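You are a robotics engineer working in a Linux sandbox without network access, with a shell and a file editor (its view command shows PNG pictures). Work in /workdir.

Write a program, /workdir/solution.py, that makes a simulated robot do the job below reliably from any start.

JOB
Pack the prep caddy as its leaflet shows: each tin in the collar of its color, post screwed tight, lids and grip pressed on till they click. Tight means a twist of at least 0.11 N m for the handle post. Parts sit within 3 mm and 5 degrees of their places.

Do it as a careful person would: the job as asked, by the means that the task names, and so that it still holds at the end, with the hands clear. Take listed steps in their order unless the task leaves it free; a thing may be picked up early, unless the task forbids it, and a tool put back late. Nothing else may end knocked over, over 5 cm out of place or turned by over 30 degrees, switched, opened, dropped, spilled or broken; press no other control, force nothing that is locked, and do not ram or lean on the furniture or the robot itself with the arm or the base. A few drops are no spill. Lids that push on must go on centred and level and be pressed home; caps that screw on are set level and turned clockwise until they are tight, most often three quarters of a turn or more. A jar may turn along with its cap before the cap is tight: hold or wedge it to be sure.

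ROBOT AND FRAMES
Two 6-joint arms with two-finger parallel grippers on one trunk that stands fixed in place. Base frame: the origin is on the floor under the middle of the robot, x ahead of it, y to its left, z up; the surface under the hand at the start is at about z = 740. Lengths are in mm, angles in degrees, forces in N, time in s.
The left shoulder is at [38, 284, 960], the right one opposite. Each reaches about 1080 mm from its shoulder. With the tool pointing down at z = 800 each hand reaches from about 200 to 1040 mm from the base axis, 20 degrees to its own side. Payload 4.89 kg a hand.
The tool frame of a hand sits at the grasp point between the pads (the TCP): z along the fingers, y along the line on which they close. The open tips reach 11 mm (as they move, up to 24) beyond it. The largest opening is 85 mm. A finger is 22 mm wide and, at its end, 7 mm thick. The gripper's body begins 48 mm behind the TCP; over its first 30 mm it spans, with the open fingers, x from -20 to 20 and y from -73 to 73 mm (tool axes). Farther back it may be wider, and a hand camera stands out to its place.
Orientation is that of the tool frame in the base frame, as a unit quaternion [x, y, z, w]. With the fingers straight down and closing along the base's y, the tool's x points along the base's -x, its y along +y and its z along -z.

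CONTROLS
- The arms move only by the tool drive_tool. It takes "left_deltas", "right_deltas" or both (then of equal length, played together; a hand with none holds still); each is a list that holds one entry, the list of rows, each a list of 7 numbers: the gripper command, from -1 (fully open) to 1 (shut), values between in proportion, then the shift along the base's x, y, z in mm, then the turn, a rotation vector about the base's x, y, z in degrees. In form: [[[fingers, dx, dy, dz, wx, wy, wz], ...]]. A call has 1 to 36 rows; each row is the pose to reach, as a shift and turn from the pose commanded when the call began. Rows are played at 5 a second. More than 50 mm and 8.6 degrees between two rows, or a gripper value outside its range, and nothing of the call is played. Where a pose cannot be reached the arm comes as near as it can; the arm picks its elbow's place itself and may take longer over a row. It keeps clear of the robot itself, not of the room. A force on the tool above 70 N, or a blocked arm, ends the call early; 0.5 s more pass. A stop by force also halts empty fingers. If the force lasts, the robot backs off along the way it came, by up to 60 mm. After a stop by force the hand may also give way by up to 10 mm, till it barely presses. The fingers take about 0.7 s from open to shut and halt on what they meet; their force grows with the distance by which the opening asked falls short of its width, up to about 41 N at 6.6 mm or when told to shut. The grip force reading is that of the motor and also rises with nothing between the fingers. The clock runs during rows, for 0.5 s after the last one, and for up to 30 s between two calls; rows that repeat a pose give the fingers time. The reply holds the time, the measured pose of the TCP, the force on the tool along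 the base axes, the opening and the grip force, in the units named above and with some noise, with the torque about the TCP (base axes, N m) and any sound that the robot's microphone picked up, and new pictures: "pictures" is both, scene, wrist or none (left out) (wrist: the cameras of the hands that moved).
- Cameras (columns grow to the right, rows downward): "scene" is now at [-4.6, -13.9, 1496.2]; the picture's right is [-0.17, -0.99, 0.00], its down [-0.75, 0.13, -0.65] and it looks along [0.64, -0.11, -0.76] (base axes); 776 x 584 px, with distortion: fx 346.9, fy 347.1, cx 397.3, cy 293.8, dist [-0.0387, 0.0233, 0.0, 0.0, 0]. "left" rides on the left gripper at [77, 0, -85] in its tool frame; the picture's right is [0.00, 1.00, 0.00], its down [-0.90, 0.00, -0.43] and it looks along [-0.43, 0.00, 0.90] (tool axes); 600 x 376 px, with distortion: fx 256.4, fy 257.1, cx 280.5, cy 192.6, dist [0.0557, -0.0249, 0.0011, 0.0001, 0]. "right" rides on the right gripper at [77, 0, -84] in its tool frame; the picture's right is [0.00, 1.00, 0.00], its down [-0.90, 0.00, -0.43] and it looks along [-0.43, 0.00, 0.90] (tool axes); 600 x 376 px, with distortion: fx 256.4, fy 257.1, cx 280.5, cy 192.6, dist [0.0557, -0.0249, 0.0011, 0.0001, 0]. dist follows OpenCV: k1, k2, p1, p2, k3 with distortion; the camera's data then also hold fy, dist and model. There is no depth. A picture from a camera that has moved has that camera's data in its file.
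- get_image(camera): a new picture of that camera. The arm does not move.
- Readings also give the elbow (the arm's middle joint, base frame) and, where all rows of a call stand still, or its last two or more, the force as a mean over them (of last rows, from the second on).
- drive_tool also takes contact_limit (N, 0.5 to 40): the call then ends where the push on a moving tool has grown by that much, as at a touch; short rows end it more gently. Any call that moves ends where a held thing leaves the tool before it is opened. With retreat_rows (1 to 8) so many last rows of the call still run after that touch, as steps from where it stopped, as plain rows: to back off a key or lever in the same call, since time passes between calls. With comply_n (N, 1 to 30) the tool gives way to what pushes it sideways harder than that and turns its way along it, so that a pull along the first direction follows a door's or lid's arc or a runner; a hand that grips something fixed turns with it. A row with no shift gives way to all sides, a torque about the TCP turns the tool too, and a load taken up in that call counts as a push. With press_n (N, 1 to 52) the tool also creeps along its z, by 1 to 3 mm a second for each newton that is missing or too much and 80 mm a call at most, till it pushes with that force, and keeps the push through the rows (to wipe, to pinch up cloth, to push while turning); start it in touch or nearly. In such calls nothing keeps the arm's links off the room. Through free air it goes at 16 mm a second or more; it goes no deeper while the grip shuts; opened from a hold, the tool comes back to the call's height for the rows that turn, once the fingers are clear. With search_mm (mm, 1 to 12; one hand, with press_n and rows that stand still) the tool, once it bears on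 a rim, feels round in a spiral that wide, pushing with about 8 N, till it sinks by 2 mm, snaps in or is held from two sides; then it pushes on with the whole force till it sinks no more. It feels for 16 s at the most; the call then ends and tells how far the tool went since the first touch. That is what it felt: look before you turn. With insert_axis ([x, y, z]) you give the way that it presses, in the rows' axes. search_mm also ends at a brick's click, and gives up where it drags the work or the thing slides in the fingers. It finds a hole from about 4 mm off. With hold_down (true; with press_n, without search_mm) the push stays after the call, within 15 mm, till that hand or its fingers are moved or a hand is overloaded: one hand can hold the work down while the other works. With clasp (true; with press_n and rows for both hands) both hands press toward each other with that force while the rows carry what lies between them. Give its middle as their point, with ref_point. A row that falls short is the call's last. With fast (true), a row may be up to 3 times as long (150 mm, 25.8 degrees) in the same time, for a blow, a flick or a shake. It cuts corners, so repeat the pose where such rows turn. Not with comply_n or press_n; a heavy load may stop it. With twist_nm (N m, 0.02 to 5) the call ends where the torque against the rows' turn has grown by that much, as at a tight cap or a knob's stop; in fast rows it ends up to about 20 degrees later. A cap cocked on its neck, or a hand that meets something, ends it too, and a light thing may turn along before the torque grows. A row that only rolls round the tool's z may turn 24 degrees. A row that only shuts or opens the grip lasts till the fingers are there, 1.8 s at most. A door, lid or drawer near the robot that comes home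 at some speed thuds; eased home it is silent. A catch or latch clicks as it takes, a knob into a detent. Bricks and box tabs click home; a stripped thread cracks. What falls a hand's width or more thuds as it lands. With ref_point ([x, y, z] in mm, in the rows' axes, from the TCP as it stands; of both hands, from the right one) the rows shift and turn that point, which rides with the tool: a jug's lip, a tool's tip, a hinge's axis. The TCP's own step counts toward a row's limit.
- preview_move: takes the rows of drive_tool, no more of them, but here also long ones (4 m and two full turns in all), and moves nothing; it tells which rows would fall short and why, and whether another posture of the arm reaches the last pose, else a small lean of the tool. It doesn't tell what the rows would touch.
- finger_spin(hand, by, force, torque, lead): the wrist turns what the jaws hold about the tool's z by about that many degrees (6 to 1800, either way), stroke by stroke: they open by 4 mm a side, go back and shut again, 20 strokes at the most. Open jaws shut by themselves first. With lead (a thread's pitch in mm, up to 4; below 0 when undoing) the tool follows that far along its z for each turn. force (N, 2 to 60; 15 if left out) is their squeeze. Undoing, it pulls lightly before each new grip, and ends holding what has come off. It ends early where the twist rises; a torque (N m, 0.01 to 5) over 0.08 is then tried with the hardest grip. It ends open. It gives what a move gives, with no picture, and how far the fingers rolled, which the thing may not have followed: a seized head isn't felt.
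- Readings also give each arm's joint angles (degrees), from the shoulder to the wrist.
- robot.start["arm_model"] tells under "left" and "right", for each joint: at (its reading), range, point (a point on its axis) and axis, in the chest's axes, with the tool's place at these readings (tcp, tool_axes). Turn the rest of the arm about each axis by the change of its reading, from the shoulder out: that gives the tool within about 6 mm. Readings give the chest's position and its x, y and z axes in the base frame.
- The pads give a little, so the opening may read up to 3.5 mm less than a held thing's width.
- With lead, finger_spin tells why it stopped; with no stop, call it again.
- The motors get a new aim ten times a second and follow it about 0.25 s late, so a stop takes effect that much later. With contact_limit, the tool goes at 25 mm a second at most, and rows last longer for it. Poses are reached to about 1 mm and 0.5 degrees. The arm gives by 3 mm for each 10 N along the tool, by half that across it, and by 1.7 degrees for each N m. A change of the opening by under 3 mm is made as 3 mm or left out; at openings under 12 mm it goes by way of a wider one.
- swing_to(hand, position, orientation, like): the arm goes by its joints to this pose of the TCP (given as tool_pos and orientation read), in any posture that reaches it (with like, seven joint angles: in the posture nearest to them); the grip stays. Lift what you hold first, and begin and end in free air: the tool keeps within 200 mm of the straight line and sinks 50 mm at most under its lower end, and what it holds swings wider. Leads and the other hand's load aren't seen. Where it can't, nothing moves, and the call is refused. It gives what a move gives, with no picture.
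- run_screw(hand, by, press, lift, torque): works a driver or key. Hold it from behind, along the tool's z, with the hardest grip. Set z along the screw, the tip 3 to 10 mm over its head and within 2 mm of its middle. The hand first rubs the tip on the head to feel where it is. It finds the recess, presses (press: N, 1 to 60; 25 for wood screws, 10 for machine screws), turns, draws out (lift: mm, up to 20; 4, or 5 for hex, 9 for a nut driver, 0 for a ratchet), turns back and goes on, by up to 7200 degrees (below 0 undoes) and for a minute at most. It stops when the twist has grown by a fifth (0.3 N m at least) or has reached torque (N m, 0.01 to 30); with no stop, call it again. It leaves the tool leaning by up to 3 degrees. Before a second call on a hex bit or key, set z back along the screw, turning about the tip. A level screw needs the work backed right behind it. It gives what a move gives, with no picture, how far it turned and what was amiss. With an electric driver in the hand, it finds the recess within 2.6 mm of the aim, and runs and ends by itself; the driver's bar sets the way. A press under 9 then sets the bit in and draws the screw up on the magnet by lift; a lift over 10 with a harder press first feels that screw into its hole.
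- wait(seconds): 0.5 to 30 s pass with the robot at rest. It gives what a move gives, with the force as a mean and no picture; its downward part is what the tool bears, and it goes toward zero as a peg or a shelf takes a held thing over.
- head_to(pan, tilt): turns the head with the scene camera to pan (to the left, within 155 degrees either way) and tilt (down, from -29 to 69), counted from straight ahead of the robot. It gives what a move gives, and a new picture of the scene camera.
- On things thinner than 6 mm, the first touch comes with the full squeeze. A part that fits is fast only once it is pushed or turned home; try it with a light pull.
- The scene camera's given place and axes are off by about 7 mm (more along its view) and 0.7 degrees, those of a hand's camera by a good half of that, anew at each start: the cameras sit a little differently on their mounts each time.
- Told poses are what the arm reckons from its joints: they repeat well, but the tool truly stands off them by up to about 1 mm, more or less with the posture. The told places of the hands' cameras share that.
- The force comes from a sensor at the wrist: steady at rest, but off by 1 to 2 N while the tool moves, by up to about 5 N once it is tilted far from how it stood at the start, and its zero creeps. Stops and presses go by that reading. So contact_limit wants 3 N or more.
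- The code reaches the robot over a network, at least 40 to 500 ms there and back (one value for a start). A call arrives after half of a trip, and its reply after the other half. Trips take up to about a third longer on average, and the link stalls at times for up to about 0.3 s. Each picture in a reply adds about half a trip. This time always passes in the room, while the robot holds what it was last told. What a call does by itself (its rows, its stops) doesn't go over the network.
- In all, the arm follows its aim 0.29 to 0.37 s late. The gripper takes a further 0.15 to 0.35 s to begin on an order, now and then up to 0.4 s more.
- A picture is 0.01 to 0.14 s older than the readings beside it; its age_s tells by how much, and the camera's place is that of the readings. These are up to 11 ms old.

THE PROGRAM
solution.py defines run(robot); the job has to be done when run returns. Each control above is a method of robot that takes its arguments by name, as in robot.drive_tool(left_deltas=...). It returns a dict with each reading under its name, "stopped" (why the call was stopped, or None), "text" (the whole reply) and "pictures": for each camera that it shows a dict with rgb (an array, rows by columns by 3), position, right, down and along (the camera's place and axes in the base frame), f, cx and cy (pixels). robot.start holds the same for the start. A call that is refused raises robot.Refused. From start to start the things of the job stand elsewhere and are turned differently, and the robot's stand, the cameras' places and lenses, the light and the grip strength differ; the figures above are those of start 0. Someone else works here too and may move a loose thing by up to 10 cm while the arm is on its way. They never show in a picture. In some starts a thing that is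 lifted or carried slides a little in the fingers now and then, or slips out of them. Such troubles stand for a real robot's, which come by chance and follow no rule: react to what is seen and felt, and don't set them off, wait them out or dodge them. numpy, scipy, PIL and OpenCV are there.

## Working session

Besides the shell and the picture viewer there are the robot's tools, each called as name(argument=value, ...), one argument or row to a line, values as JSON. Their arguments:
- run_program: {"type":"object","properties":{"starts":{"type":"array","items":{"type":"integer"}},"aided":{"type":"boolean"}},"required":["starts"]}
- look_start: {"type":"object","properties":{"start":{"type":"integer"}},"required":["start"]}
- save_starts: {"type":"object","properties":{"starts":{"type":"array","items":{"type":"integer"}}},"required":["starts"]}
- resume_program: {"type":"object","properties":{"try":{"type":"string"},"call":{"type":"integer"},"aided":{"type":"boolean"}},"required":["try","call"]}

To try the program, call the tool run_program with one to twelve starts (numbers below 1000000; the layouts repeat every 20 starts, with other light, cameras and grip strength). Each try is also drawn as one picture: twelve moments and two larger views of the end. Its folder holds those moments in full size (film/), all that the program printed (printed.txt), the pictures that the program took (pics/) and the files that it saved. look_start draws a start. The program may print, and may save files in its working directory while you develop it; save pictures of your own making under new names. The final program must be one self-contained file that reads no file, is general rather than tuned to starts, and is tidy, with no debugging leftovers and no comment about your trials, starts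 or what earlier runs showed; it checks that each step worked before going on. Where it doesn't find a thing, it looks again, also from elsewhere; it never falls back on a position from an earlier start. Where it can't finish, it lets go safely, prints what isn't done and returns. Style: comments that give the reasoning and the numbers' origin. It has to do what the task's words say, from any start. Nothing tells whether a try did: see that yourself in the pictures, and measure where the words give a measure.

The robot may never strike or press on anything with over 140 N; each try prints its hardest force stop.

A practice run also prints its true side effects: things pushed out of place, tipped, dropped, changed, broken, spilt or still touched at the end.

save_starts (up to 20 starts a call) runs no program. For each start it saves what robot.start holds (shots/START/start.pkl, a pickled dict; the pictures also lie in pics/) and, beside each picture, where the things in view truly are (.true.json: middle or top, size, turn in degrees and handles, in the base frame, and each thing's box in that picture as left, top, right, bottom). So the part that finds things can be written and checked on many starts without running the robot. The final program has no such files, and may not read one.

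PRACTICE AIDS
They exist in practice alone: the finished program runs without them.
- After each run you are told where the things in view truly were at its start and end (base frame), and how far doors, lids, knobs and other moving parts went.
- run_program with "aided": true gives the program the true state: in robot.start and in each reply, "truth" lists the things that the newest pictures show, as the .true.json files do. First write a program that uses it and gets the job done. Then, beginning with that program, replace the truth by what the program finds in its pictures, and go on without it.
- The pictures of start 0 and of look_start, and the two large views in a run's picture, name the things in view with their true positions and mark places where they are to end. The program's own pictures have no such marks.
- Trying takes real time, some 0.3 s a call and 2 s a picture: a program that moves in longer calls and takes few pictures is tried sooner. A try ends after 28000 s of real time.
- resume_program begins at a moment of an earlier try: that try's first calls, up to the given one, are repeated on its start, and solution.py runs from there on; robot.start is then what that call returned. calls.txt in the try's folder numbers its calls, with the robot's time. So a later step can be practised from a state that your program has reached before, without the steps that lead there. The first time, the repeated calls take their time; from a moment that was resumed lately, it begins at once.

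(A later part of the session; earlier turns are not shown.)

```bash
cd /workdir && cat dev/p4_find.py
```

```text
# ---------------------------------------------------------------- finding parts

def ramp(value, none, full):
    return np.clip((value - none) / (full - none), 0, 1)


def likeness(view, colour, pixels):
    """How much the pixels have a part's colour, 0 to 1.

    The limits lie between the part's tones and the wood's (red 0.05 to 0.25,
    blue -0.5 to -0.05).
    """
    light, red, blue = np.moveaxis(sample(view.tones, pixels) - view.neutral, -1, 0)
    if colour == "purple":
        return ramp(blue, 0.12, 0.22) * ramp(red, -0.03, 0.04)
    if colour == "green":
        return ramp(red, -0.1, -0.2) * ramp(blue, 0.06, -0.02)
    if colour == "red":
        return ramp(red, 0.28, 0.42) * ramp(blue, 0.2, 0.12) * ramp(blue, -0.8, -0.55)
    if colour == "yellow":
        band = ramp(blue, -0.55, -0.75) * ramp(red, -0.03, 0.05) * ramp(red, 0.5, 0.38)
        garlic = ramp(blue, -0.1, -0.18) * ramp(abs(red - 0.04), 0.13, 0.07)
        return np.maximum(band, garlic * ramp(sample(view.speckle, pixels), 0.1, 0.2))
    if colour == "brown":
        dark = ramp(light, -0.15, -0.3) * ramp(blue, -0.6, -0.4)
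        sheen = ramp(light, 0.02, -0.08) * ramp(blue, -0.07, -0.01)
        return (np.maximum(dark, sheen) * ramp(abs(red - 0.17), 0.18, 0.13)
                * ramp(blue, 0.2, 0.12))
    grey = ramp(abs(blue - 0.04), 0.15, 0.1) * ramp(red, 0.07, 0.02)
    if colour == "white":
        return grey * ramp(red, -0.1, -0.06) * ramp(light, -0.2, 0.0)
    if colour == "glass":
        return grey * ramp(red, -0.22, -0.16) * ramp(light, 0.0, 0.12)
    return grey


def resemblance(views, part, others=()):
    """The outline's agreement, marked down for a wrong colour or a wrong end."""
    out = spokes(part.axis)[::2]
    coat = np.vstack([part.foot + h * part.axis + r * out for r, h in part.kind.coat])
    ends = np.array([part.foot + h * part.axis + 11 * out for h in (0, part.kind.height)])
    blockers = cylinders_of([part, *others])
    colour, food = [], []
    for view in views:
        pixels = view.project(coat)
        seen = view.shows(pixels) & ~hidden(coat, view.position, blockers)
        colour += list(likeness(view, part.colour, pixels)[seen])
        facing = unit(view.position - part.centre) @ part.axis
        if part.kind is TIN and abs(facing) > 0.4:
            # A lying tin's outline is nearly the same both ways round; the food tells.
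            end = ends[int(facing > 0)]
            pixels = view.project(end)
            seen = view.shows(pixels) & ~hidden(end, view.position, blockers)
            speckled = ramp(sample(view.speckle, pixels), 0.05, 0.13)[seen]
            food += list(speckled if facing > 0 else 1 - speckled)
    colour_share = np.sum(colour) / (len(colour) + 1)
    food_share = (np.sum(food) + 5) / (len(food) + 7)
    usual = 0.93 if part.tilt > 110 else 1.0        # few parts land on their heads
    return (agreement(views, part, others) * (0.3 + 0.7 * ramp(colour_share, 0.1, 0.5))
            * np.interp(food_share, (0.2, 0.5, 1.0), (0.4, 0.85, 1.0)) * usual)


def sweep(views, thing, shifts, others=()):
    """The thing at the one of these shifts where its outline agrees best."""
    total, seen = np.zeros(len(shifts)), 60.0
    for view in views:
        points, _, normals, length = (a[:, ::2] for a in trace(view, thing, others))
        used = length > 0.3
        grain = sample(view.coarse_grain, view.project(points[used][:, None] + shifts))
        total += np.einsum("psc,pc->s", grain[..., :2], doubled(normals[used]) * length[used, None])
        seen += length[used] @ grain[..., 2]
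    score = total / seen
    thing = thing.nudged(np.r_[shifts[score.argmax()], 0, 0, 0])
    thing.quality = float(score.max())
    return thing


def resting_axes(kind, anyhow):
    """The ways a part may rest: on an end, on the board's edge, lying, or leaning anyhow."""
    axes = [UP, -UP]
    # The board is 12 mm thick, which leans a part by some 20 degrees.
    leans = {TIN: (21, 90), LID: (21, 159), POST: (90,), GRIP: (72, 100)}[kind]
    if anyhow:
        leans = np.arange(0, 180, 11.25 if kind is POST else 22.5)[1:]
    for lean in np.radians(leans):
        count = int(36 * np.sin(lean) if kind is POST else 8 + 16 * np.sin(lean) ** 4)
        axes += list(np.sin(lean) * heading(np.arange(count) * 360 / count) + np.cos(lean) * UP)
    return axes


def nearest_views(views, point, count):
    showing = [v for v in views if v.shows(v.project(point + 15 * spokes(UP)[::8])).mean() > 0.6]
    return sorted(showing, key=lambda v: np.linalg.norm(v.position - point))[:count]


FLOORS = np.array([TABLE_Z, BOARD_Z, PLATE_Z, PLATE_Z + COLLAR_HEIGHT, BOARD_Z + TIN.height,
                   PLATE_Z + TIN.height])


def settle(views, part, others):
    """A part's exact pose. Where it rests flat on something, that fixes height and lean."""
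    best = fit(views, part, leeway((6, 6, 2), 8), others, (6, 5, 4, 3, 2, 2))
    axis = unit(best.axis * ([0, 0, 1] if abs(best.axis[2]) > 0.7 else [1, 1, 0]))
    flat = best.posed(best.centre, axis)
    drop = min(flat.floor - FLOORS, key=abs)
    if angle_between(axis, best.axis) < 8 and abs(drop) < 5:
        flat = fit(views, flat.posed(flat.centre - drop * UP, axis),
                   leeway((4, 4, 0.1), (0.01, 0.01, 5)), others, (4, 3, 2))
        best = flat if flat.quality > best.quality - 0.07 else best
    best.quality = resemblance(views, best, others)
    return best


def locate(views, kind, colour, spot, floors, others, anyhow):
    """The best pose of a part within about 30 mm of the spot."""
    views = nearest_views(views, spot, 4)
    others = [o for o in others if level_distance(o.centre, spot) < 200]
    shifts = level_grid([0, 0, 0], 30, 30, 3).reshape(-1, 3)
    shifts = shifts[np.linalg.norm(shifts, axis=1) < 31]
    guesses = [sweep(views, Part(kind, colour, at_height(spot, floor + resting_height(kind, axis)),
                                 axis), shifts, others)
               for axis in resting_axes(kind, anyhow) for floor in floors] if views else []
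    guesses = sorted(guesses, key=lambda part: -part.quality)[:6]
    best = best_of(settle(views, part, others) for part in guesses)
    # The rough search can hardly tell a part's two ends apart.
    return best and best_of([best, settle(views, best.posed(best.centre, -best.axis), others)])


def held_pose(view, load):
    """How a part lies in the fingers: as it was, slid along the pads, or swivelled too.

    In a single picture a part's rings have look-alikes, so each of these has to
    agree clearly better than the one before.
    """
    axes = view.tool[1]
    # From 14 mm into the hand to 34 mm out of it, and a little past the pads' sides.
    shifts = level_grid([0, 10, 0], 15, 24, 1.5).reshape(-1, 3)[:, :2] @ axes[:, ::2].T
    poses = [(0.0, fit([view], load, leeway((2, 0.5, 1), (1, 1.5, 0.5), axes)))]
    for pitch in range(-32, 33, 4):
        guess = sweep([view], load.nudged(np.r_[0, 0, 0, pitch * axes[:, 1]]), shifts)
        poses.append((0.2 if pitch else 0.08,
                      fit([view], guess, leeway((3, 0.5, 3), (1, 2, 0.5), axes), (), (4, 3, 2))))
    held = max(poses, key=lambda pair: pair[1].quality - pair[0])[1]
    # From this near, it also shows if the part's ends were mistaken.
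    flipped = held.posed(held.centre, -held.axis)
    return flipped if resemblance([view], flipped) > resemblance([view], held) + 0.1 else held


def unexplained(view, colour, scene):
    """The picture's area that doesn't show a known thing of this colour, or the leaflet."""
    alike = ("white", "glass") if colour in ("white", "glass") else (colour,)
    known = [part for part in scene.loose + scene.caddy.parts() if part.colour in alike]
    bodies = [foot + radius * spokes(axis) + np.array([[[0]], [[length]]]) * axis
              for foot, axis, radius, length in cylinders_of(known)]
    for collar in set(alike) & set(COLOURS):
        # A ring, as twelve convex pieces.
        ring = np.array([scene.caddy.collar(collar) + radius * spokes(UP) + rise * UP for
                         radius, rise in product((COLLAR_INNER, COLLAR_OUTER), (0, COLLAR_HEIGHT))])
        bodies += [np.roll(ring, i, axis=1)[:, :5] for i in range(0, SAMPLES, 4)]
    mask = view.clear.copy()
    for points in (*bodies, scene.leaflet.outline(view.position)[0]):
        view.blank(mask, points.reshape(-1, 3))
    return mask


def candidate_spots(views, wanted, middle, half, scene):
    """Kind, colour and place, wherever most views show a wanted part's colour."""
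    spots = []
    for kind, colour in dict.fromkeys(wanted if views else ()):
        masks = [unexplained(view, colour, scene) for view in views]
        # At two heights: that of a part on the board, and of one on the caddy.
        grid = np.array([level_grid(at_height(middle, BOARD_Z + rise), *half, 4.0)
                         for rise in (20, 58)])
        total, seen = 0.0, 0.7
        for view, mask in zip(views, masks):
            pixels = view.project(np.vstack(grid))
            shown = sample(mask, pixels, cv2.INTER_NEAREST)
            total, seen = total + likeness(view, colour, pixels) * shown, seen + shown
        share = (total / seen).reshape(grid.shape[:-1])
        # Patches of a part's size count; wide ones, such as shadows and walls, don't.
        share = gaussian_filter(share, (0, 2.5, 2.5)) - 0.8 * gaussian_filter(share, (0, 9, 9))
        peaks = (share == maximum_filter(share, (1, 11, 11))) & (share > 0.02)
        peaks &= share > 0.9 * maximum_filter(share, 11)
        best = np.argsort(-share[peaks])[:wanted.count((kind, colour)) + 2]
        spots += [(kind, colour, spot) for spot in grid[peaks][best]]
    return spots


def in_plain_sight(view, part, others):
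    """Near enough to tell, and hardly cut by the frame, a finger or another thing."""
    seen = (trace(view, part, others)[3] > 0).sum() / part.outline(view.position)[2].sum()
    return seen > 0.85 and np.linalg.norm(view.position - part.centre) < 330


def seated(views, seat, others):
    """How surely a part is seen in its seat. Cocked on a rim, it would be 9 mm or more off."""
    seen = fit(views, seat, leeway((1.5, 1.5, 1), 0.3), others, (3, 2, 2))
    return resemblance(views, seen, others) * (np.linalg.norm(seen.centre - seat.centre) < 3)


# Outlines of real parts agree by 0.5 to 0.8. Chance ones reach 0.3 where a whole
# area is searched, and 0.1 at a given place.
FOUND, THERE, MAYBE, GONE = 0.38, 0.28, 0.22, 0.15


def find_parts(views, wanted, middle, half, scene):
    """The wanted parts, a list of (kind, colour), that seem to show in an area of the table."""
    candidates = []
    for kind, colour, spot in candidate_spots(views, wanted, middle, half, scene):
        on_caddy = level_distance(spot, scene.caddy.centre) < PLATE_RADIUS + 20
        # The last one or two may have fallen and be leaning on something.
        candidates.append(locate(views, kind, colour, spot, FLOORS[1:] if on_caddy else FLOORS[:2],
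                                 scene.things(), anyhow=len(wanted) < 3))
    found, wanted = [], list(wanted)
    for part in sorted(filter(None, candidates), key=lambda part: -part.quality):
        apart = all(np.linalg.norm(part.centre - o.centre) > 28 for o in found + scene.loose)
        if (part.quality > MAYBE and apart and scene.bears(part)
                and (part.kind, part.colour) in wanted):
            wanted.remove((part.kind, part.colour))
            found.append(part)
    return found


def find_moved_caddy(views, caddy):
    """The caddy within 120 mm of where it was. Its outline repeats five times; its colours don't."""
    shifts = level_grid([0, 0, 0], 120, 120, 3).reshape(-1, 3)
    caddy = best_of(sweep(views, replace(caddy, yaw=caddy.yaw + yaw), shifts)
                    for yaw in range(-36, 36, 4))
    rim = COLLAR_HEIGHT * UP + (COLLAR_INNER + COLLAR_OUTER) / 2 * spokes(UP)
    caddy = max((replace(caddy, yaw=caddy.yaw + 72 * fifths) for fifths in range(5)),
                key=lambda guess: sum(likeness(view, c, view.project(guess.collar(c) + rim)).mean()
                                      for view, c in product(views, COLOURS)))
    return fit(views, caddy, CADDY_LEEWAY)


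@dataclass(eq=False)
class Panel:
    """A rectangle that shifts and turns on the level: table, board or leaflet."""
    shape: np.ndarray
    centre: np.ndarray
    yaw: float = 0.0
    quality: float = 0.0

    @property
    def corners(self):
        return self.centre + self.shape @ turn([0, 0, self.yaw]).T

    def local(self, points):
        return (points - self.centre) @ turn([0, 0, self.yaw])

    def nudged(self, step):
        return Panel(self.shape, self.centre + step[:3], self.yaw + step[5])

    def outline(self, eye):
        first = self.corners[:, None]
        side = np.roll(first, -1, axis=0) - first
        points = first + np.linspace(0, 1, SAMPLES)[:, None] * side
        return points, np.broadcast_to(unit(side), points.shape), points[..., 2] < eye[2] - 50


SQUARE = np.array([(-1, -1, 0), (-1, 1, 0), (1, 1, 0), (1, -1, 0)])
# An A3 sheet that leans back by 27 degrees, from the middle of its foot.
LEAFLET_SHAPE = np.array([(0, -210, 0), (0, 210, 0), (135, 210, 265), (135, -210, 265)], float)


def find_top(views, half, height, caddy):
    """The board or the table under the caddy."""
    shifts = level_grid([0, 0, 0], 105, 105, 3).reshape(-1, 3)
    middle = at_height(caddy.centre, height)
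    guesses = [sweep(views, Panel(SQUARE * [*half, 0], middle, yaw), shifts)
               for yaw in (0.0, (caddy.yaw + 90) % 180 - 90)]
    return fit(views, best_of(guesses), CADDY_LEEWAY)


def find_leaflet(views, board):
    """The leaflet behind the board: grey paper inside its outline, wood outside."""
    inner = Panel(LEAFLET_SHAPE * [0.4, 0.975, 0.4] + [2.5, 0, 5], np.zeros(3))
    outer = Panel(LEAFLET_SHAPE * [0.4, 1.025, 0.4] - [5, 0, 0], np.zeros(3))
    rims = np.array([p.outline(UP)[0][[0, 1, 3], ::4].reshape(-1, 3) for p in (inner, outer)])
    places = level_grid(at_height(board.centre + [190, 0, 0], TABLE_Z), 70, 200, 5).reshape(-1, 3)
    guesses = []
    for yaw in (-6.0, -3.0, 0.0, 3.0, 6.0):
        score = 0.0
        for view in views:
            inside, outside = (view.project(places[:, None] + rim @ turn([0, 0, yaw]).T)
                               for rim in rims)
            step = likeness(view, "grey", inside) - likeness(view, "grey", outside)
            score = score + (step * view.shows(inside) * view.shows(outside)).sum(1)
        guesses.append(Panel(LEAFLET_SHAPE, places[score.argmax()], yaw, score.max()))
    return fit(views, best_of(guesses), leeway((3, 3, 0.01), (0.001, 0.001, 2)))
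```

```bash
cd /workdir && cat dev/p5_arm.py dev/p6_plan.py
```

```text
# ---------------------------------------------------------------- the arms

class Setback(Exception):
    """A step didn't go as it should; the part is looked for and taken anew."""


class Linkage:
    """An arm's kinematics from the robot's own model, for many poses at once."""

    ELBOW, WRIST, ROLL = 3, 5, 6

    def __init__(self, model, chest_position, chest_axes):
        frame = np.array(chest_axes, float)
        self.home = np.array(model["at"], float)
        self.limits = np.array(model["range"], float)
        self.points = chest_position + np.array([*model["point"], model["tcp"]]) @ frame
        self.axes = unit(np.array([*model["axis"], *model["tool_axes"]]) @ frame)
        self.roll_sign = np.sign(self.axes[self.ROLL] @ self.axes[-1])

    def forward(self, joints):
        """Points of the joints and the TCP; axes of the joints and the tool."""
        points = np.tile(self.points, (len(joints), 1, 1))
        axes = np.tile(self.axes, (len(joints), 1, 1))
        for j in range(self.ROLL, -1, -1):
            spin = turn((joints[:, j] - self.home[j])[:, None] * self.axes[j]).transpose(0, 2, 1)
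            points[:, j + 1:] = (points[:, j + 1:] - self.points[j]) @ spin + self.points[j]
            axes[:, j + 1:] = axes[:, j + 1:] @ spin
        return points, axes

    def solve(self, positions, tools):
        """Joint angles and joint places for tool poses, and which of them are in reach."""
        joints = np.tile(self.home, (len(positions), 1))
        lever = 200.0       # weighs the tool's direction against its place
        for _ in range(16):
            points, axes = self.forward(joints)
            miss = np.hstack([positions - points[:, -1], lever * (tools[:, :, 2] - axes[:, -1])])
            hinges = axes[:, :self.ROLL]
            rates = np.dstack([np.cross(hinges, points[:, -1:] - points[:, :self.ROLL]),
                               lever * np.cross(hinges, axes[:, -1:])])
            step = np.degrees(np.linalg.solve(rates @ rates.transpose(0, 2, 1) + 50 * np.eye(6),
                                              rates @ miss[..., None]))[..., 0]
            joints[:, :self.ROLL] += step / np.maximum(abs(step).max(1, keepdims=True) / 20, 1)
            # With the elbow bent by 18 degrees, 10 mm of reach are left: more than
            # the model's 6 mm of error.
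            joints[:, self.ELBOW] = np.maximum(joints[:, self.ELBOW], 18)
        roll = np.degrees(np.arctan2((tools[:, :, 0] * axes[:, -2]).sum(1),
                                     (tools[:, :, 0] * axes[:, -3]).sum(1)))
        joints[:, self.ROLL] = (joints[:, self.ROLL] + self.roll_sign * roll + 180) % 360 - 180
        moving = self.limits[:, 0] < self.limits[:, 1]
        spare = np.minimum(joints - self.limits[:, 0], self.limits[:, 1] - joints)[:, moving]
        # Near a straight wrist, small turns of the tool need wide swings of the joints.
        bent = np.sin(np.radians(joints[:, self.WRIST])) > 0.35
        # Nearer in, the wrist meets its own upper arm or the trunk, by preview_move.
        wrist = points[:, self.WRIST]
        unfolded = (np.hypot(*(wrist - self.points[0]).T[:2]) > 225) & (wrist[:, 0] > 195)
        reached = np.linalg.norm(miss, axis=1) < 1
        return joints, points, reached & (spare.min(1) > 8) & bent & unfolded

    def within_reach(self, position, axes):
        """The pose itself, or the nearest one toward or away from the base that is in reach."""
        outward = unit(at_height(position - self.points[0], 0))
        places = position + np.array([0, -10, 10, -20, 20, -35, 35, -55, 55])[:, None] * outward
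        return places[self.solve(places, np.array([axes] * len(places)))[2].argmax()], axes


GIVE = 0.5               # mm that the aim lies deeper than the tool for each newton of push
# The left hand's place of rest: out of the other's way and of the head's view,
# with its arm no wider than its base. The right one's is opposite.
PARKING = np.array([410.0, 350.0, 1040.0])


def eased(count):
    """Fractions of a move that starts and ends gently; its top speed is 1.5 of the mean."""
    t = np.arange(1, count + 1) / count
    return t * t * (3 - 2 * t)


class Arm:
    """One hand: its moves, fingers and camera."""

    def __init__(self, robot, name):
        start = robot.start
        self.robot, self.name = robot, name
        self.side = 1 if name == "left" else -1
        self.linkage = Linkage(start["arm_model"][name], start["chest position"],
                               start["chest axes"])
        self.camera = Camera()
        self.reply = start
        self.aim = self.position, self.axes     # the commanded pose, which rows count from
        self.fingers = 1 - 2 * min(self.gap / FULL_GAP, 1)
        self.in_hand = None                     # the part that is held, in tool axes
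        self.clicked = False                    # whether a click has been heard

    @property
    def position(self):
        return np.array(self.reply[f"{self.name}_tool_pos"], float)

    @property
    def axes(self):
        return Rotation.from_quat(self.reply[f"{self.name}_orientation"]).as_matrix()

    @property
    def gap(self):
        return self.reply[f"{self.name}_finger_gap"]

    @property
    def load(self):
        """The held part where it is now."""
        part = self.in_hand
        return part and part.posed(self.position + self.axes @ part.centre, self.axes @ part.axis)

    @load.setter
    def load(self, part):
        self.in_hand = part.posed((part.centre - self.position) @ self.axes, part.axis @ self.axes)

    def take(self, reply, aim=None):
        """Take in a reply. Without an aim, the call has left the tool where it reads."""
        self.reply = reply
        self.clicked |= any(sound in str(reply.get("heard")) for sound in ("snap", "click"))
        position, axes = aim or (self.position, self.axes)
        # Poses are reached to about 1 mm, so only a greater miss shows a wrong tally.
        trust = np.clip(np.linalg.norm(self.position - position) / 2, 0.4, 1) ** 2
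        self.aim = (position + trust * (self.position - position),
                    turn(trust * turn_vector(self.axes @ axes.T)) @ axes)
        # The pads may read 3.5 mm under a held thing's width.
        if self.in_hand and self.gap < 2 * self.in_hand.kind.radius - 6:
            self.in_hand = None
            raise Setback("it slipped out of the fingers")
        return reply

    def play(self, poses, **options):
        """Play poses as rows. True if the tool got to the last one."""
        position, axes = self.aim
        rows = [[float(x) for x in (self.fingers, *(p - position), *turn_vector(a @ axes.T))]
                for p, a in poses]
        reply = self.robot.drive_tool(**{f"{self.name}_deltas": [rows]}, **options)
        miss = np.linalg.norm(reply[f"{self.name}_tool_pos"] - poses[-1][0])
        arrived = not reply["stopped"] and miss < 3 and "press_n" not in options
        self.take(reply, poses[-1] if arrived else None)
        return arrived

    def path(self, *stations, step, start=None):
        """Poses through the stations, within the limits of a row."""
        stations = [start or self.aim, *stations]
        rolls = self.linkage.solve(*map(np.array, zip(*stations)))[0][:, Linkage.ROLL]
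        poses = []
        for (p0, a0), (p1, a1), change in zip(stations, stations[1:], np.diff(rolls)):
            tip = turn_vector(swing(a0[:, 2], a1[:, 2]))
            roll = turn_vector((turn(tip) @ a0).T @ a1)[2]
            # Roll the way round that keeps the last joint inside its range.
            roll += 360 * np.round((self.linkage.roll_sign * change - roll) / 360)
            rows = 1.5 * max(np.linalg.norm(p1 - p0) / step, np.linalg.norm([*tip, roll]) / 8.2)
            poses += [(p0 + t * (p1 - p0), turn(t * tip) @ a0 @ turn([0, 0, t * roll]))
                      for t in eased(int(rows) + 1)]
            # The arm follows a third of a second late; a pause keeps it from cutting the corner.
            poses += poses[-1:] if rows > 0.1 else []
        return poses

    def move(self, *stations, step=45.0):
        poses = self.path(*stations, step=step)
        while poses:
            # A call has 36 rows at most; its turn is kept under half a circle.
            turned = [np.linalg.norm(turn_vector(a @ self.aim[1].T)) > 160 for _, a in poses[:35]]
            count = (turned + [True]).index(True) + 1
            if not self.play(poses[:count]):
                reason = self.reply["stopped"] or "the tool fell short"
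                self.play([self.aim] * 4)       # lets the fingers show whether they are empty
                raise Setback(f"a move ended early: {reason}")
            poses = poses[count:]

    def back_off(self, distance):
        """Draw back along the fingers, as far as the arm can, and count anew from there."""
        position, axes = self.aim
        self.play(self.path((position - distance * axes[:, 2], axes), step=20.0))

    def feel(self, position, limit=5.0):
        """Go slowly to a place. True if something was touched on the way."""
        start, axes = self.aim
        count = min(int(np.linalg.norm(position - start) / 2) + 1, 20)
        poses = [(start + (position - start) * (i + 1) / count, axes) for i in range(count)]
        return not self.play(poses, contact_limit=limit)

    def press(self, force, shift=np.zeros(3), **options):
        """Push straight down, moving along by the shift, and return the height reached.

        The push would outlast the call, so it is taken off again.
        """
        position, axes = self.aim
        poses = [(position + t * shift, axes) for t in eased(8 + int(np.linalg.norm(shift) / 5))]
        self.play(poses, press_n=force, insert_axis=[0, 0, -1], **options)
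        position, axes = self.aim
        push = max(self.reply[f"{self.name}_ft_force"][2], 0)
        self.play([(position + share * GIVE * push * UP, axes) for share in eased(3)])
        self.take(self.reply)
        return position[2]

    def spin(self, **options):
        reply = self.take(self.robot.finger_spin(hand=self.name, **options))
        self.fingers = 1 - 2 * self.gap / FULL_GAP      # it ends with the fingers just open
        return reply

    def open_to(self, gap):
        fingers = 1 - 2 * min(gap / FULL_GAP, 1)
        self.in_hand = None
        if fingers != self.fingers:
            self.fingers = fingers
            self.play([self.aim])

    def grip(self, part):
        self.open_to(0)
        if not -4 < self.gap - 2 * part.kind.radius < 2.5:
            raise Setback(f"the fingers shut to {self.gap} mm, which isn't its width")
        self.load = part
        # The pads have centred it and turned it square to themselves.
        self.in_hand = part.posed(self.in_hand.centre * [1, 0, 1], self.in_hand.axis * [1, 0, 1])

    def look(self):
        picture = self.robot.get_image(camera=self.name)["pictures"][self.name]
        return View(picture, self.camera, (self.position, self.axes, self.gap))


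# ---------------------------------------------------------------- planning

def hand_balls(gap):
    """The hand as balls (x, y, z, radius) in tool axes; the pads are bare points."""
    half, tip = gap / 2, tip_reach(gap)
    finger = [(x, half + out, tip - back, 0) for x in (-11, 0, 11)
              for back, out in ((0, 0), (0, 7), (12, 9), (24, 11), (36, 12))]
    finger += [(x, half + out, tip - 48, 11) for x in (-8, 8) for out in (8, 21)]
    finger += [(0, 53, -68, 21), (0, 27, -68, 21)]
    body = [(0, 0, -68, 21), (0, 0, -110, 42), (0, 0, -150, 44), (0, 0, -195, 48)]
    camera = [(82, 0, -97, 30), (50, 0, -115, 25)]
    return np.array(finger + [(x, -y, z, r) for x, y, z, r in finger] + body + camera, float)


def part_balls(part):
    """Bare points round a part, in the frame that its pose is given in."""
    points = [foot + h * axis + radius * spokes(axis)[::6]
              for foot, axis, radius, length in part.cylinders() for h in (0, length / 2, length)]
    return np.pad(np.vstack(points), ((0, 0), (0, 1)))


def outside(*overhangs):
    """Distance from a body, given how far a point lies beyond each of its faces."""
    overhangs = np.array(overhangs)
    return np.linalg.norm(np.maximum(overhangs, 0), axis=0) + np.minimum(overhangs.max(0), 0)


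class Scene:
    """Where everything was last seen."""

    def __init__(self, caddy, board, leaflet, table):
        self.caddy, self.board, self.leaflet, self.table = caddy, board, leaflet, table
        self.loose = []
        self.pins = []

    def things(self, but=None):
        return [thing for thing in (self.caddy, *self.loose) if thing is not but]

    def after(self, part, pose):
        """The scene as it would be with one part moved."""
        scene = copy(self)
        scene.loose = [pose if p is part else p for p in self.loose]
        return scene

    def beyond_board(self, points):
        """How far points lie outside the board's edge, seen from above."""
        return outside(*np.moveaxis(abs(self.board.local(points)[..., :2]) - BOARD_HALF, -1, 0))

    def above_floor(self, points):
        return np.minimum(points[..., 2] - TABLE_Z,
                          outside(self.beyond_board(points), points[..., 2] - BOARD_Z))

    def from_things(self, points, but=None):
        x, y, z = np.moveaxis(self.leaflet.local(points), -1, 0)
        run, half_width, rise = LEAFLET_SHAPE[2]
        distance = outside((z * run - x * rise) / np.hypot(run, rise), abs(y) - half_width, z - rise)
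        for foot, axis, radius, length in cylinders_of(self.things(but)) + self.pins:
            height = (points - foot) @ axis
            out = np.linalg.norm(points - foot - height[..., None] * axis, axis=-1)
            distance = np.minimum(distance, outside(out - radius, abs(height - length / 2) - length / 2))
        return distance

    def from_walls(self, points):
        """The table stands in a corner: a wall on its right, and one behind with a sill."""
        x, y, z = np.moveaxis(self.table.local(points), -1, 0)
        # The sill stands out by 100 mm at most, from 385 to 420 mm above the table.
        sill = outside(TABLE_HALF[0] - 100 - x, abs(z - 400) - 40)
        return np.minimum(np.minimum(TABLE_HALF[0] - x, TABLE_HALF[1] + y), sill)

    def bears(self, part):
        """Whether a part could rest so: neither sunk into anything nor in mid-air."""
        points = part_balls(part)[:, :3]
        return abs(np.minimum(self.above_floor(points), self.from_things(points, part)).min()) < 6

    def room(self, arm, positions, tools, balls, but=None):
        """Free millimetres round hand and wrist at each pose; -99 where it can't be taken."""
        _, joints, in_reach = arm.linkage.solve(positions, tools)
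        points = positions[:, None] + balls[:, :3] @ tools.transpose(0, 2, 1)
        # The wrist's housings: at its first two joints, and behind the tool.
        wrist = np.stack([joints[:, 4], joints[:, 5], positions - 250 * tools[:, :, 2]], 1)
        points, radii = np.hstack([points, wrist]), np.r_[balls[:, 3], 70, 70, 62]
        over_floor = self.above_floor(points) - np.where(radii > 0, radii + 5, 0.3)
        # The head places the walls to 15 mm. The forearm's ends stand out by 100 mm.
        free = (np.minimum(self.from_things(points, but), self.from_walls(points) - 15) - radii).min(1)
        free = np.minimum(free, self.from_walls(joints[:, 3:5]).min(1) - 115)
        # The other arm is parked, and fills the space from its base to its hand.
        x, y, _ = np.moveaxis(joints[:, 4:], -1, 0)
        apart = np.hypot(np.maximum(x - PARKING[0], 0), y + arm.side * PARKING[1]).min(1) > 220
        return np.where(in_reach & apart & (over_floor.min(1) > 0), free, -99.0)

    def free_spots(self, part):
        """Level, open places on the board or just before it, the handiest first."""
        grid = level_grid(self.board.centre - [70, 0, 0], 150, 320, 20).reshape(-1, 3)
        edge = self.beyond_board(grid)
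        grid[:, 2] = np.where(edge > 0, TABLE_Z, BOARD_Z)
        free = self.from_things(np.c_[grid[:, :2], np.full(len(grid), BOARD_Z + 6)], part)
        size = np.hypot(part.kind.radius, part.kind.height / 2)
        cost = (np.linalg.norm(grid - part.centre, axis=1) - 4 * np.minimum(free, 110)
                + 0.5 * np.linalg.norm(grid - self.caddy.centre, axis=1))
        spots = []
        for i in np.argsort(cost):
            if (abs(edge[i]) > size + 20 and free[i] > size + 25
                    and all(level_distance(grid[i], s) > 90 for s in spots)):
                spots.append(grid[i])
        return spots[:5]


@dataclass
class Plan:
    """One carry: how the tool takes the part, and the pose in which it leaves it."""
    arm: Arm
    position: np.ndarray
    axes: np.ndarray
    gap: float
    goal: Part
    cost: float


# Heights on the axis at which the pads hold a part, the best first, and how far the
# tips go past. They stay above the collars with a tin and above the lids with the post.
HOLDS = {TIN: (30.0,), LID: (8.0,), POST: (78.0, 50.0, 26.0), GRIP: (24.0,)}
BITES = {TIN: 11.0, LID: 6.0, POST: 15.0, GRIP: 14.0}
LET_GO = 10.0            # the fingers open by this much to leave a part
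STEEPEST = 56.0          # beyond this lean the hand's body meets the table


def holding_poses(part, height, pitches):
    """Tool poses round a part's axis, for each pitch about the closing line.

    Flat pads hold a round part at any such pitch. So the same grip can take a
    part that leans or lies, or reach a far collar with the hand leaning.
    """
    kind = part.kind
    level = np.cross(part.axis, UP) if 3 < part.tilt < 177 else across(part.axis)[1]
    closing = turn(np.arange(0, 360, 15)[:, None] * part.axis) @ unit(level)
    straight = np.stack([np.cross(closing, -part.axis), closing,
                         np.broadcast_to(-part.axis, closing.shape)], -1)
    tools = straight @ turn(pitches[:, None] * [0, 1, 0])[:, None]
    sin, cos = abs(np.sin(np.radians(pitches))), np.cos(np.radians(pitches))
    # A lid is so low that leaning pads get at its rim only with their lower corners.
    aside = np.clip(12 * np.sin(np.radians(2 * pitches)), -7, 7) * (kind is LID)
    # The pads' corners, 11 mm to each side, keep 2 mm from whatever the part rests on.
    depth = np.where(cos > 0, height, kind.height - height)
    standing = (depth - 2 - (11 - abs(aside)) * sin) / np.maximum(abs(cos), 0.5)
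    lying = (kind.radius - 2 - 11 * abs(cos)) / np.maximum(sin, 0.5)
    bite = np.where(abs(cos) > 0.5, np.minimum(BITES[kind], standing), BITES[kind])
    bite = np.where(sin > 0.5, np.minimum(bite, lying), bite)
    offset = np.c_[aside, 0 * aside, bite - tip_reach(2 * kind.radius)]
    return part.foot + height * part.axis + np.einsum("pyij,pj->pyi", tools, offset), tools


def pose_costs(scene, arm, positions, tools, gaps, but=None):
    """How awkward it is to work in each pose, with the fingers between two gaps."""
    lean = np.degrees(np.arccos(np.clip(-tools[..., 2, 2], -1, 1)))
    usable = lean < STEEPEST
    # The fingers come and go along the tool's axis.
    balls = np.vstack([hand_balls(min(gaps)),
                       *(hand_balls(max(gaps)) - [0, 0, back, 0] for back in (0, 35))])
    room = np.full(lean.shape, -99.0)
    if usable.any():
        at, axes = positions[usable], tools[usable]
        above = at - 55 * axes[:, :, 2] + 20 * UP
        room[usable] = np.minimum(scene.room(arm, at, axes, balls, but),
                                  scene.room(arm, above, axes, balls[:1], but))
    yaw = np.degrees(np.arccos(np.clip(tools[..., 1, 1], -1, 1)))
    cost = 2 * np.maximum(14 - room, 0) + 0.004 * lean ** 2 + 0.04 * yaw
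    return np.where(room > 2, cost, np.inf)


def plan_carry(scene, arm, part, goal, most_pitch):
    """The best way for an arm to bring a part into the goal's pose, or None."""
    pitches = np.arange(-most_pitch, most_pitch + 1, 7.5)
    width = 2 * part.kind.radius
    plans = []
    for height in HOLDS[part.kind]:
        leave = pose_costs(scene, arm, *holding_poses(goal, height, pitches),
                           (width, width + LET_GO), part)
        positions, tools = holding_poses(part, height, pitches)
        for margin, penalty in ((22, 0), (12, 6), (7, 16)):
            take = pose_costs(scene, arm, positions, tools, (width, width + margin), part)
            cost = take + (leave.min(1) + 0.3 * np.minimum(abs(pitches), 30) + penalty)[:, None]
            best = np.unravel_index(cost.argmin(), cost.shape)
            plans.append(Plan(arm, positions[best], tools[best], width + margin, goal, cost[best]))
        if cheapest(plans):
            break
    return cheapest(plans)


def cheapest(plans):
    return min((p for p in plans if p and np.isfinite(p.cost)), key=lambda p: p.cost, default=None)


def plan_fitting(scene, arms, part, seat):
    """A carry straight to the seat; an upright hand is preferred, as it sees best."""
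    arms = sorted(arms, key=lambda arm: arm.side * (scene.caddy.centre[1] - part.centre[1]))
    for most_pitch, arm in product((22.5, 52.5), arms):
        plan = plan_carry(scene, arm, part, seat, most_pitch)
        if plan:
            return plan
    return None


def plan_restaging(scene, arms, part, seat, may_lay=True):
    """A carry to a free place from which the part can go on.

    It is stood upright if the hand can do that. Otherwise it is laid down with
    its top toward the robot, where a leaning hand can take it.
    """
    arms = sorted(arms, key=lambda arm: arm.side * (scene.caddy.centre[1] - part.centre[1]))
    spots = scene.free_spots(part)
    for arm in arms:
        for axes in ([UP], heading(np.array([120.0, 180.0, 240.0])))[:1 + may_lay]:
            for spot in spots:
                goals = [part.posed(spot + resting_height(part.kind, a) * UP, a) for a in axes]
                plans = [plan_carry(scene, arm, part, goal, 180) for goal in goals]
                for plan in filter(None, plans):
                    after = scene.after(part, plan.goal)
                    onward = (plan_fitting(after, arms, plan.goal, seat) if plan.goal.tilt < 1 else
                              plan_restaging(after, [arm], plan.goal, seat, may_lay=False))
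                    plan.cost += onward.cost if onward else np.inf
                if cheapest(plans):
                    return cheapest(plans)
    return None


def way_out(scene, part):
    """The level shift that gives a hemmed-in part most room; a lying one would roll sideways."""
    ways = heading(np.arange(0.0, 360.0, 30.0))
    if 45 < part.tilt < 135:
        ways = unit(at_height(part.axis, 0)) * [[1], [-1]]
    points = part_balls(part)[:, :3] + 3 * UP + ways[:, None, None] * np.c_[10:60:10][..., None]
    free = scene.from_things(points, part).min(2)
    # The board's edge is in the way too, if the part lies beside it.
    free += np.minimum(scene.above_floor(points).min(2), 0) * 10
    return 50 * ways[(free[:, -1] + 3 * np.minimum(free.min(1), 0)).argmax()]


def handiest(scene, arm, positions, tools, gaps):
    """The least awkward of some poses; the hand isn't turned for a small gain."""
    change = np.linalg.norm(turn_vector(tools @ arm.axes.T), axis=1)
    cost = pose_costs(scene, arm, positions, tools, gaps) + 0.2 * np.minimum(change, 15)
    if not np.isfinite(cost.min()):
        raise Setback("there is no room for the hand")
    return positions[cost.argmin()], tools[cost.argmin()]


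def placing_pose(scene, arm, goal):
    """The tool's pose that puts the load, as it now lies in the fingers, into the goal's."""
    tools = (turn(np.arange(0, 360, 15)[:, None] * goal.axis)
             @ swing(arm.load.axis, goal.axis) @ arm.axes)
    offset = (arm.load.centre - arm.position) @ arm.axes
    return handiest(scene, arm, goal.centre - tools @ offset, tools, (arm.gap, arm.gap + LET_GO))


def pressing_pose(scene, arm, point):
    """A pose with the lowest edge of the shut fingertips at a point."""
    tools = np.array([downward(*pair) for pair in product(range(-90, 91, 15), (0, 10, 20))])
    edge = -11 * np.sign(np.round(tools[:, 2, :1], 3)) * tools[:, :, 0]
    return handiest(scene, arm, point - edge - tip_reach(0) * tools[:, :, 2], tools, (0,))


def viewing_pose(scene, arm, target, distance, yaw, pitch):
    """A free pose that points the fingers at the target, as near as may be to the one asked."""
    changes = np.array(list(product((0, 40, 90), (0, -20, 20, -45, 45), (0, -10, 10, 20, 35))))
    tools = np.array([downward(yaw + y, pitch + p) for _, y, p in changes])
    positions = target - (distance + changes[:, :1]) * tools[:, :, 2]
    room = scene.room(arm, positions, tools, hand_balls(FULL_GAP))
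    cost = np.where(room > 25, abs(changes) @ (0.4, 0.5, 1.0), np.inf)
    return (positions[cost.argmin()], tools[cost.argmin()]) if np.isfinite(cost.min()) else None


def route(scene, arm, position, axes):
    """Stations of a free way to a pose: up, across and down, round the near side if need be.

    A load stays low, so that it hasn't far to fall if it slips. The empty hand
    passes over the height of a standing post, which someone may have moved.
    """
    start, start_axes = arm.aim
    balls = hand_balls(arm.gap)
    far = level_distance(start, position) > 30
    if arm.in_hand:
        # On a long way there is room for the load to slide down in the fingers.
        balls = np.vstack([balls, *(part_balls(arm.in_hand) + [0, 0, slide, 0]
                                    for slide in (0, 12 * far))])
    lowest = BOARD_Z + (TIN.height + 5 if arm.in_hand else POST.height + 15)
    hang = max((balls[:, 3] - balls[:, :3] @ a[2]).max() for a in (start_axes, axes))
    level = max(min(start[2], position[2]), lowest + hang if far else 0)
    halfway = arm.path((position, axes), step=10)
    middle, middle_axes = halfway[len(halfway) // 2]
    ways = []
    for rise, pull in sorted(product((0, 15, 30, 55, 90, 140), (0, 70, 150, 260)),
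                             key=lambda way: way[0] + 0.3 * way[1]):
        stations = [(at_height(start, max(start[2], level + rise)), start_axes),
                    (at_height(middle - [pull, 0, 0], max(middle[2], level + rise)), middle_axes),
                    (at_height(position, max(position[2], level + rise)), axes)]
        stations = [arm.linkage.within_reach(*s) for s in (stations if pull else stations[::2])]
        poses = arm.path(*stations[1:], step=25, start=stations[0])
        ways.append((scene.room(arm, *map(np.array, zip(*poses)), balls).min(), stations))
        if ways[-1][0] > (15 if far else 5):
            break
    room, stations = max(ways, key=lambda way: way[0])
    if room < 0:
        raise Setback("there is no free way for the hand")
    return [*stations, (position, axes)]
```

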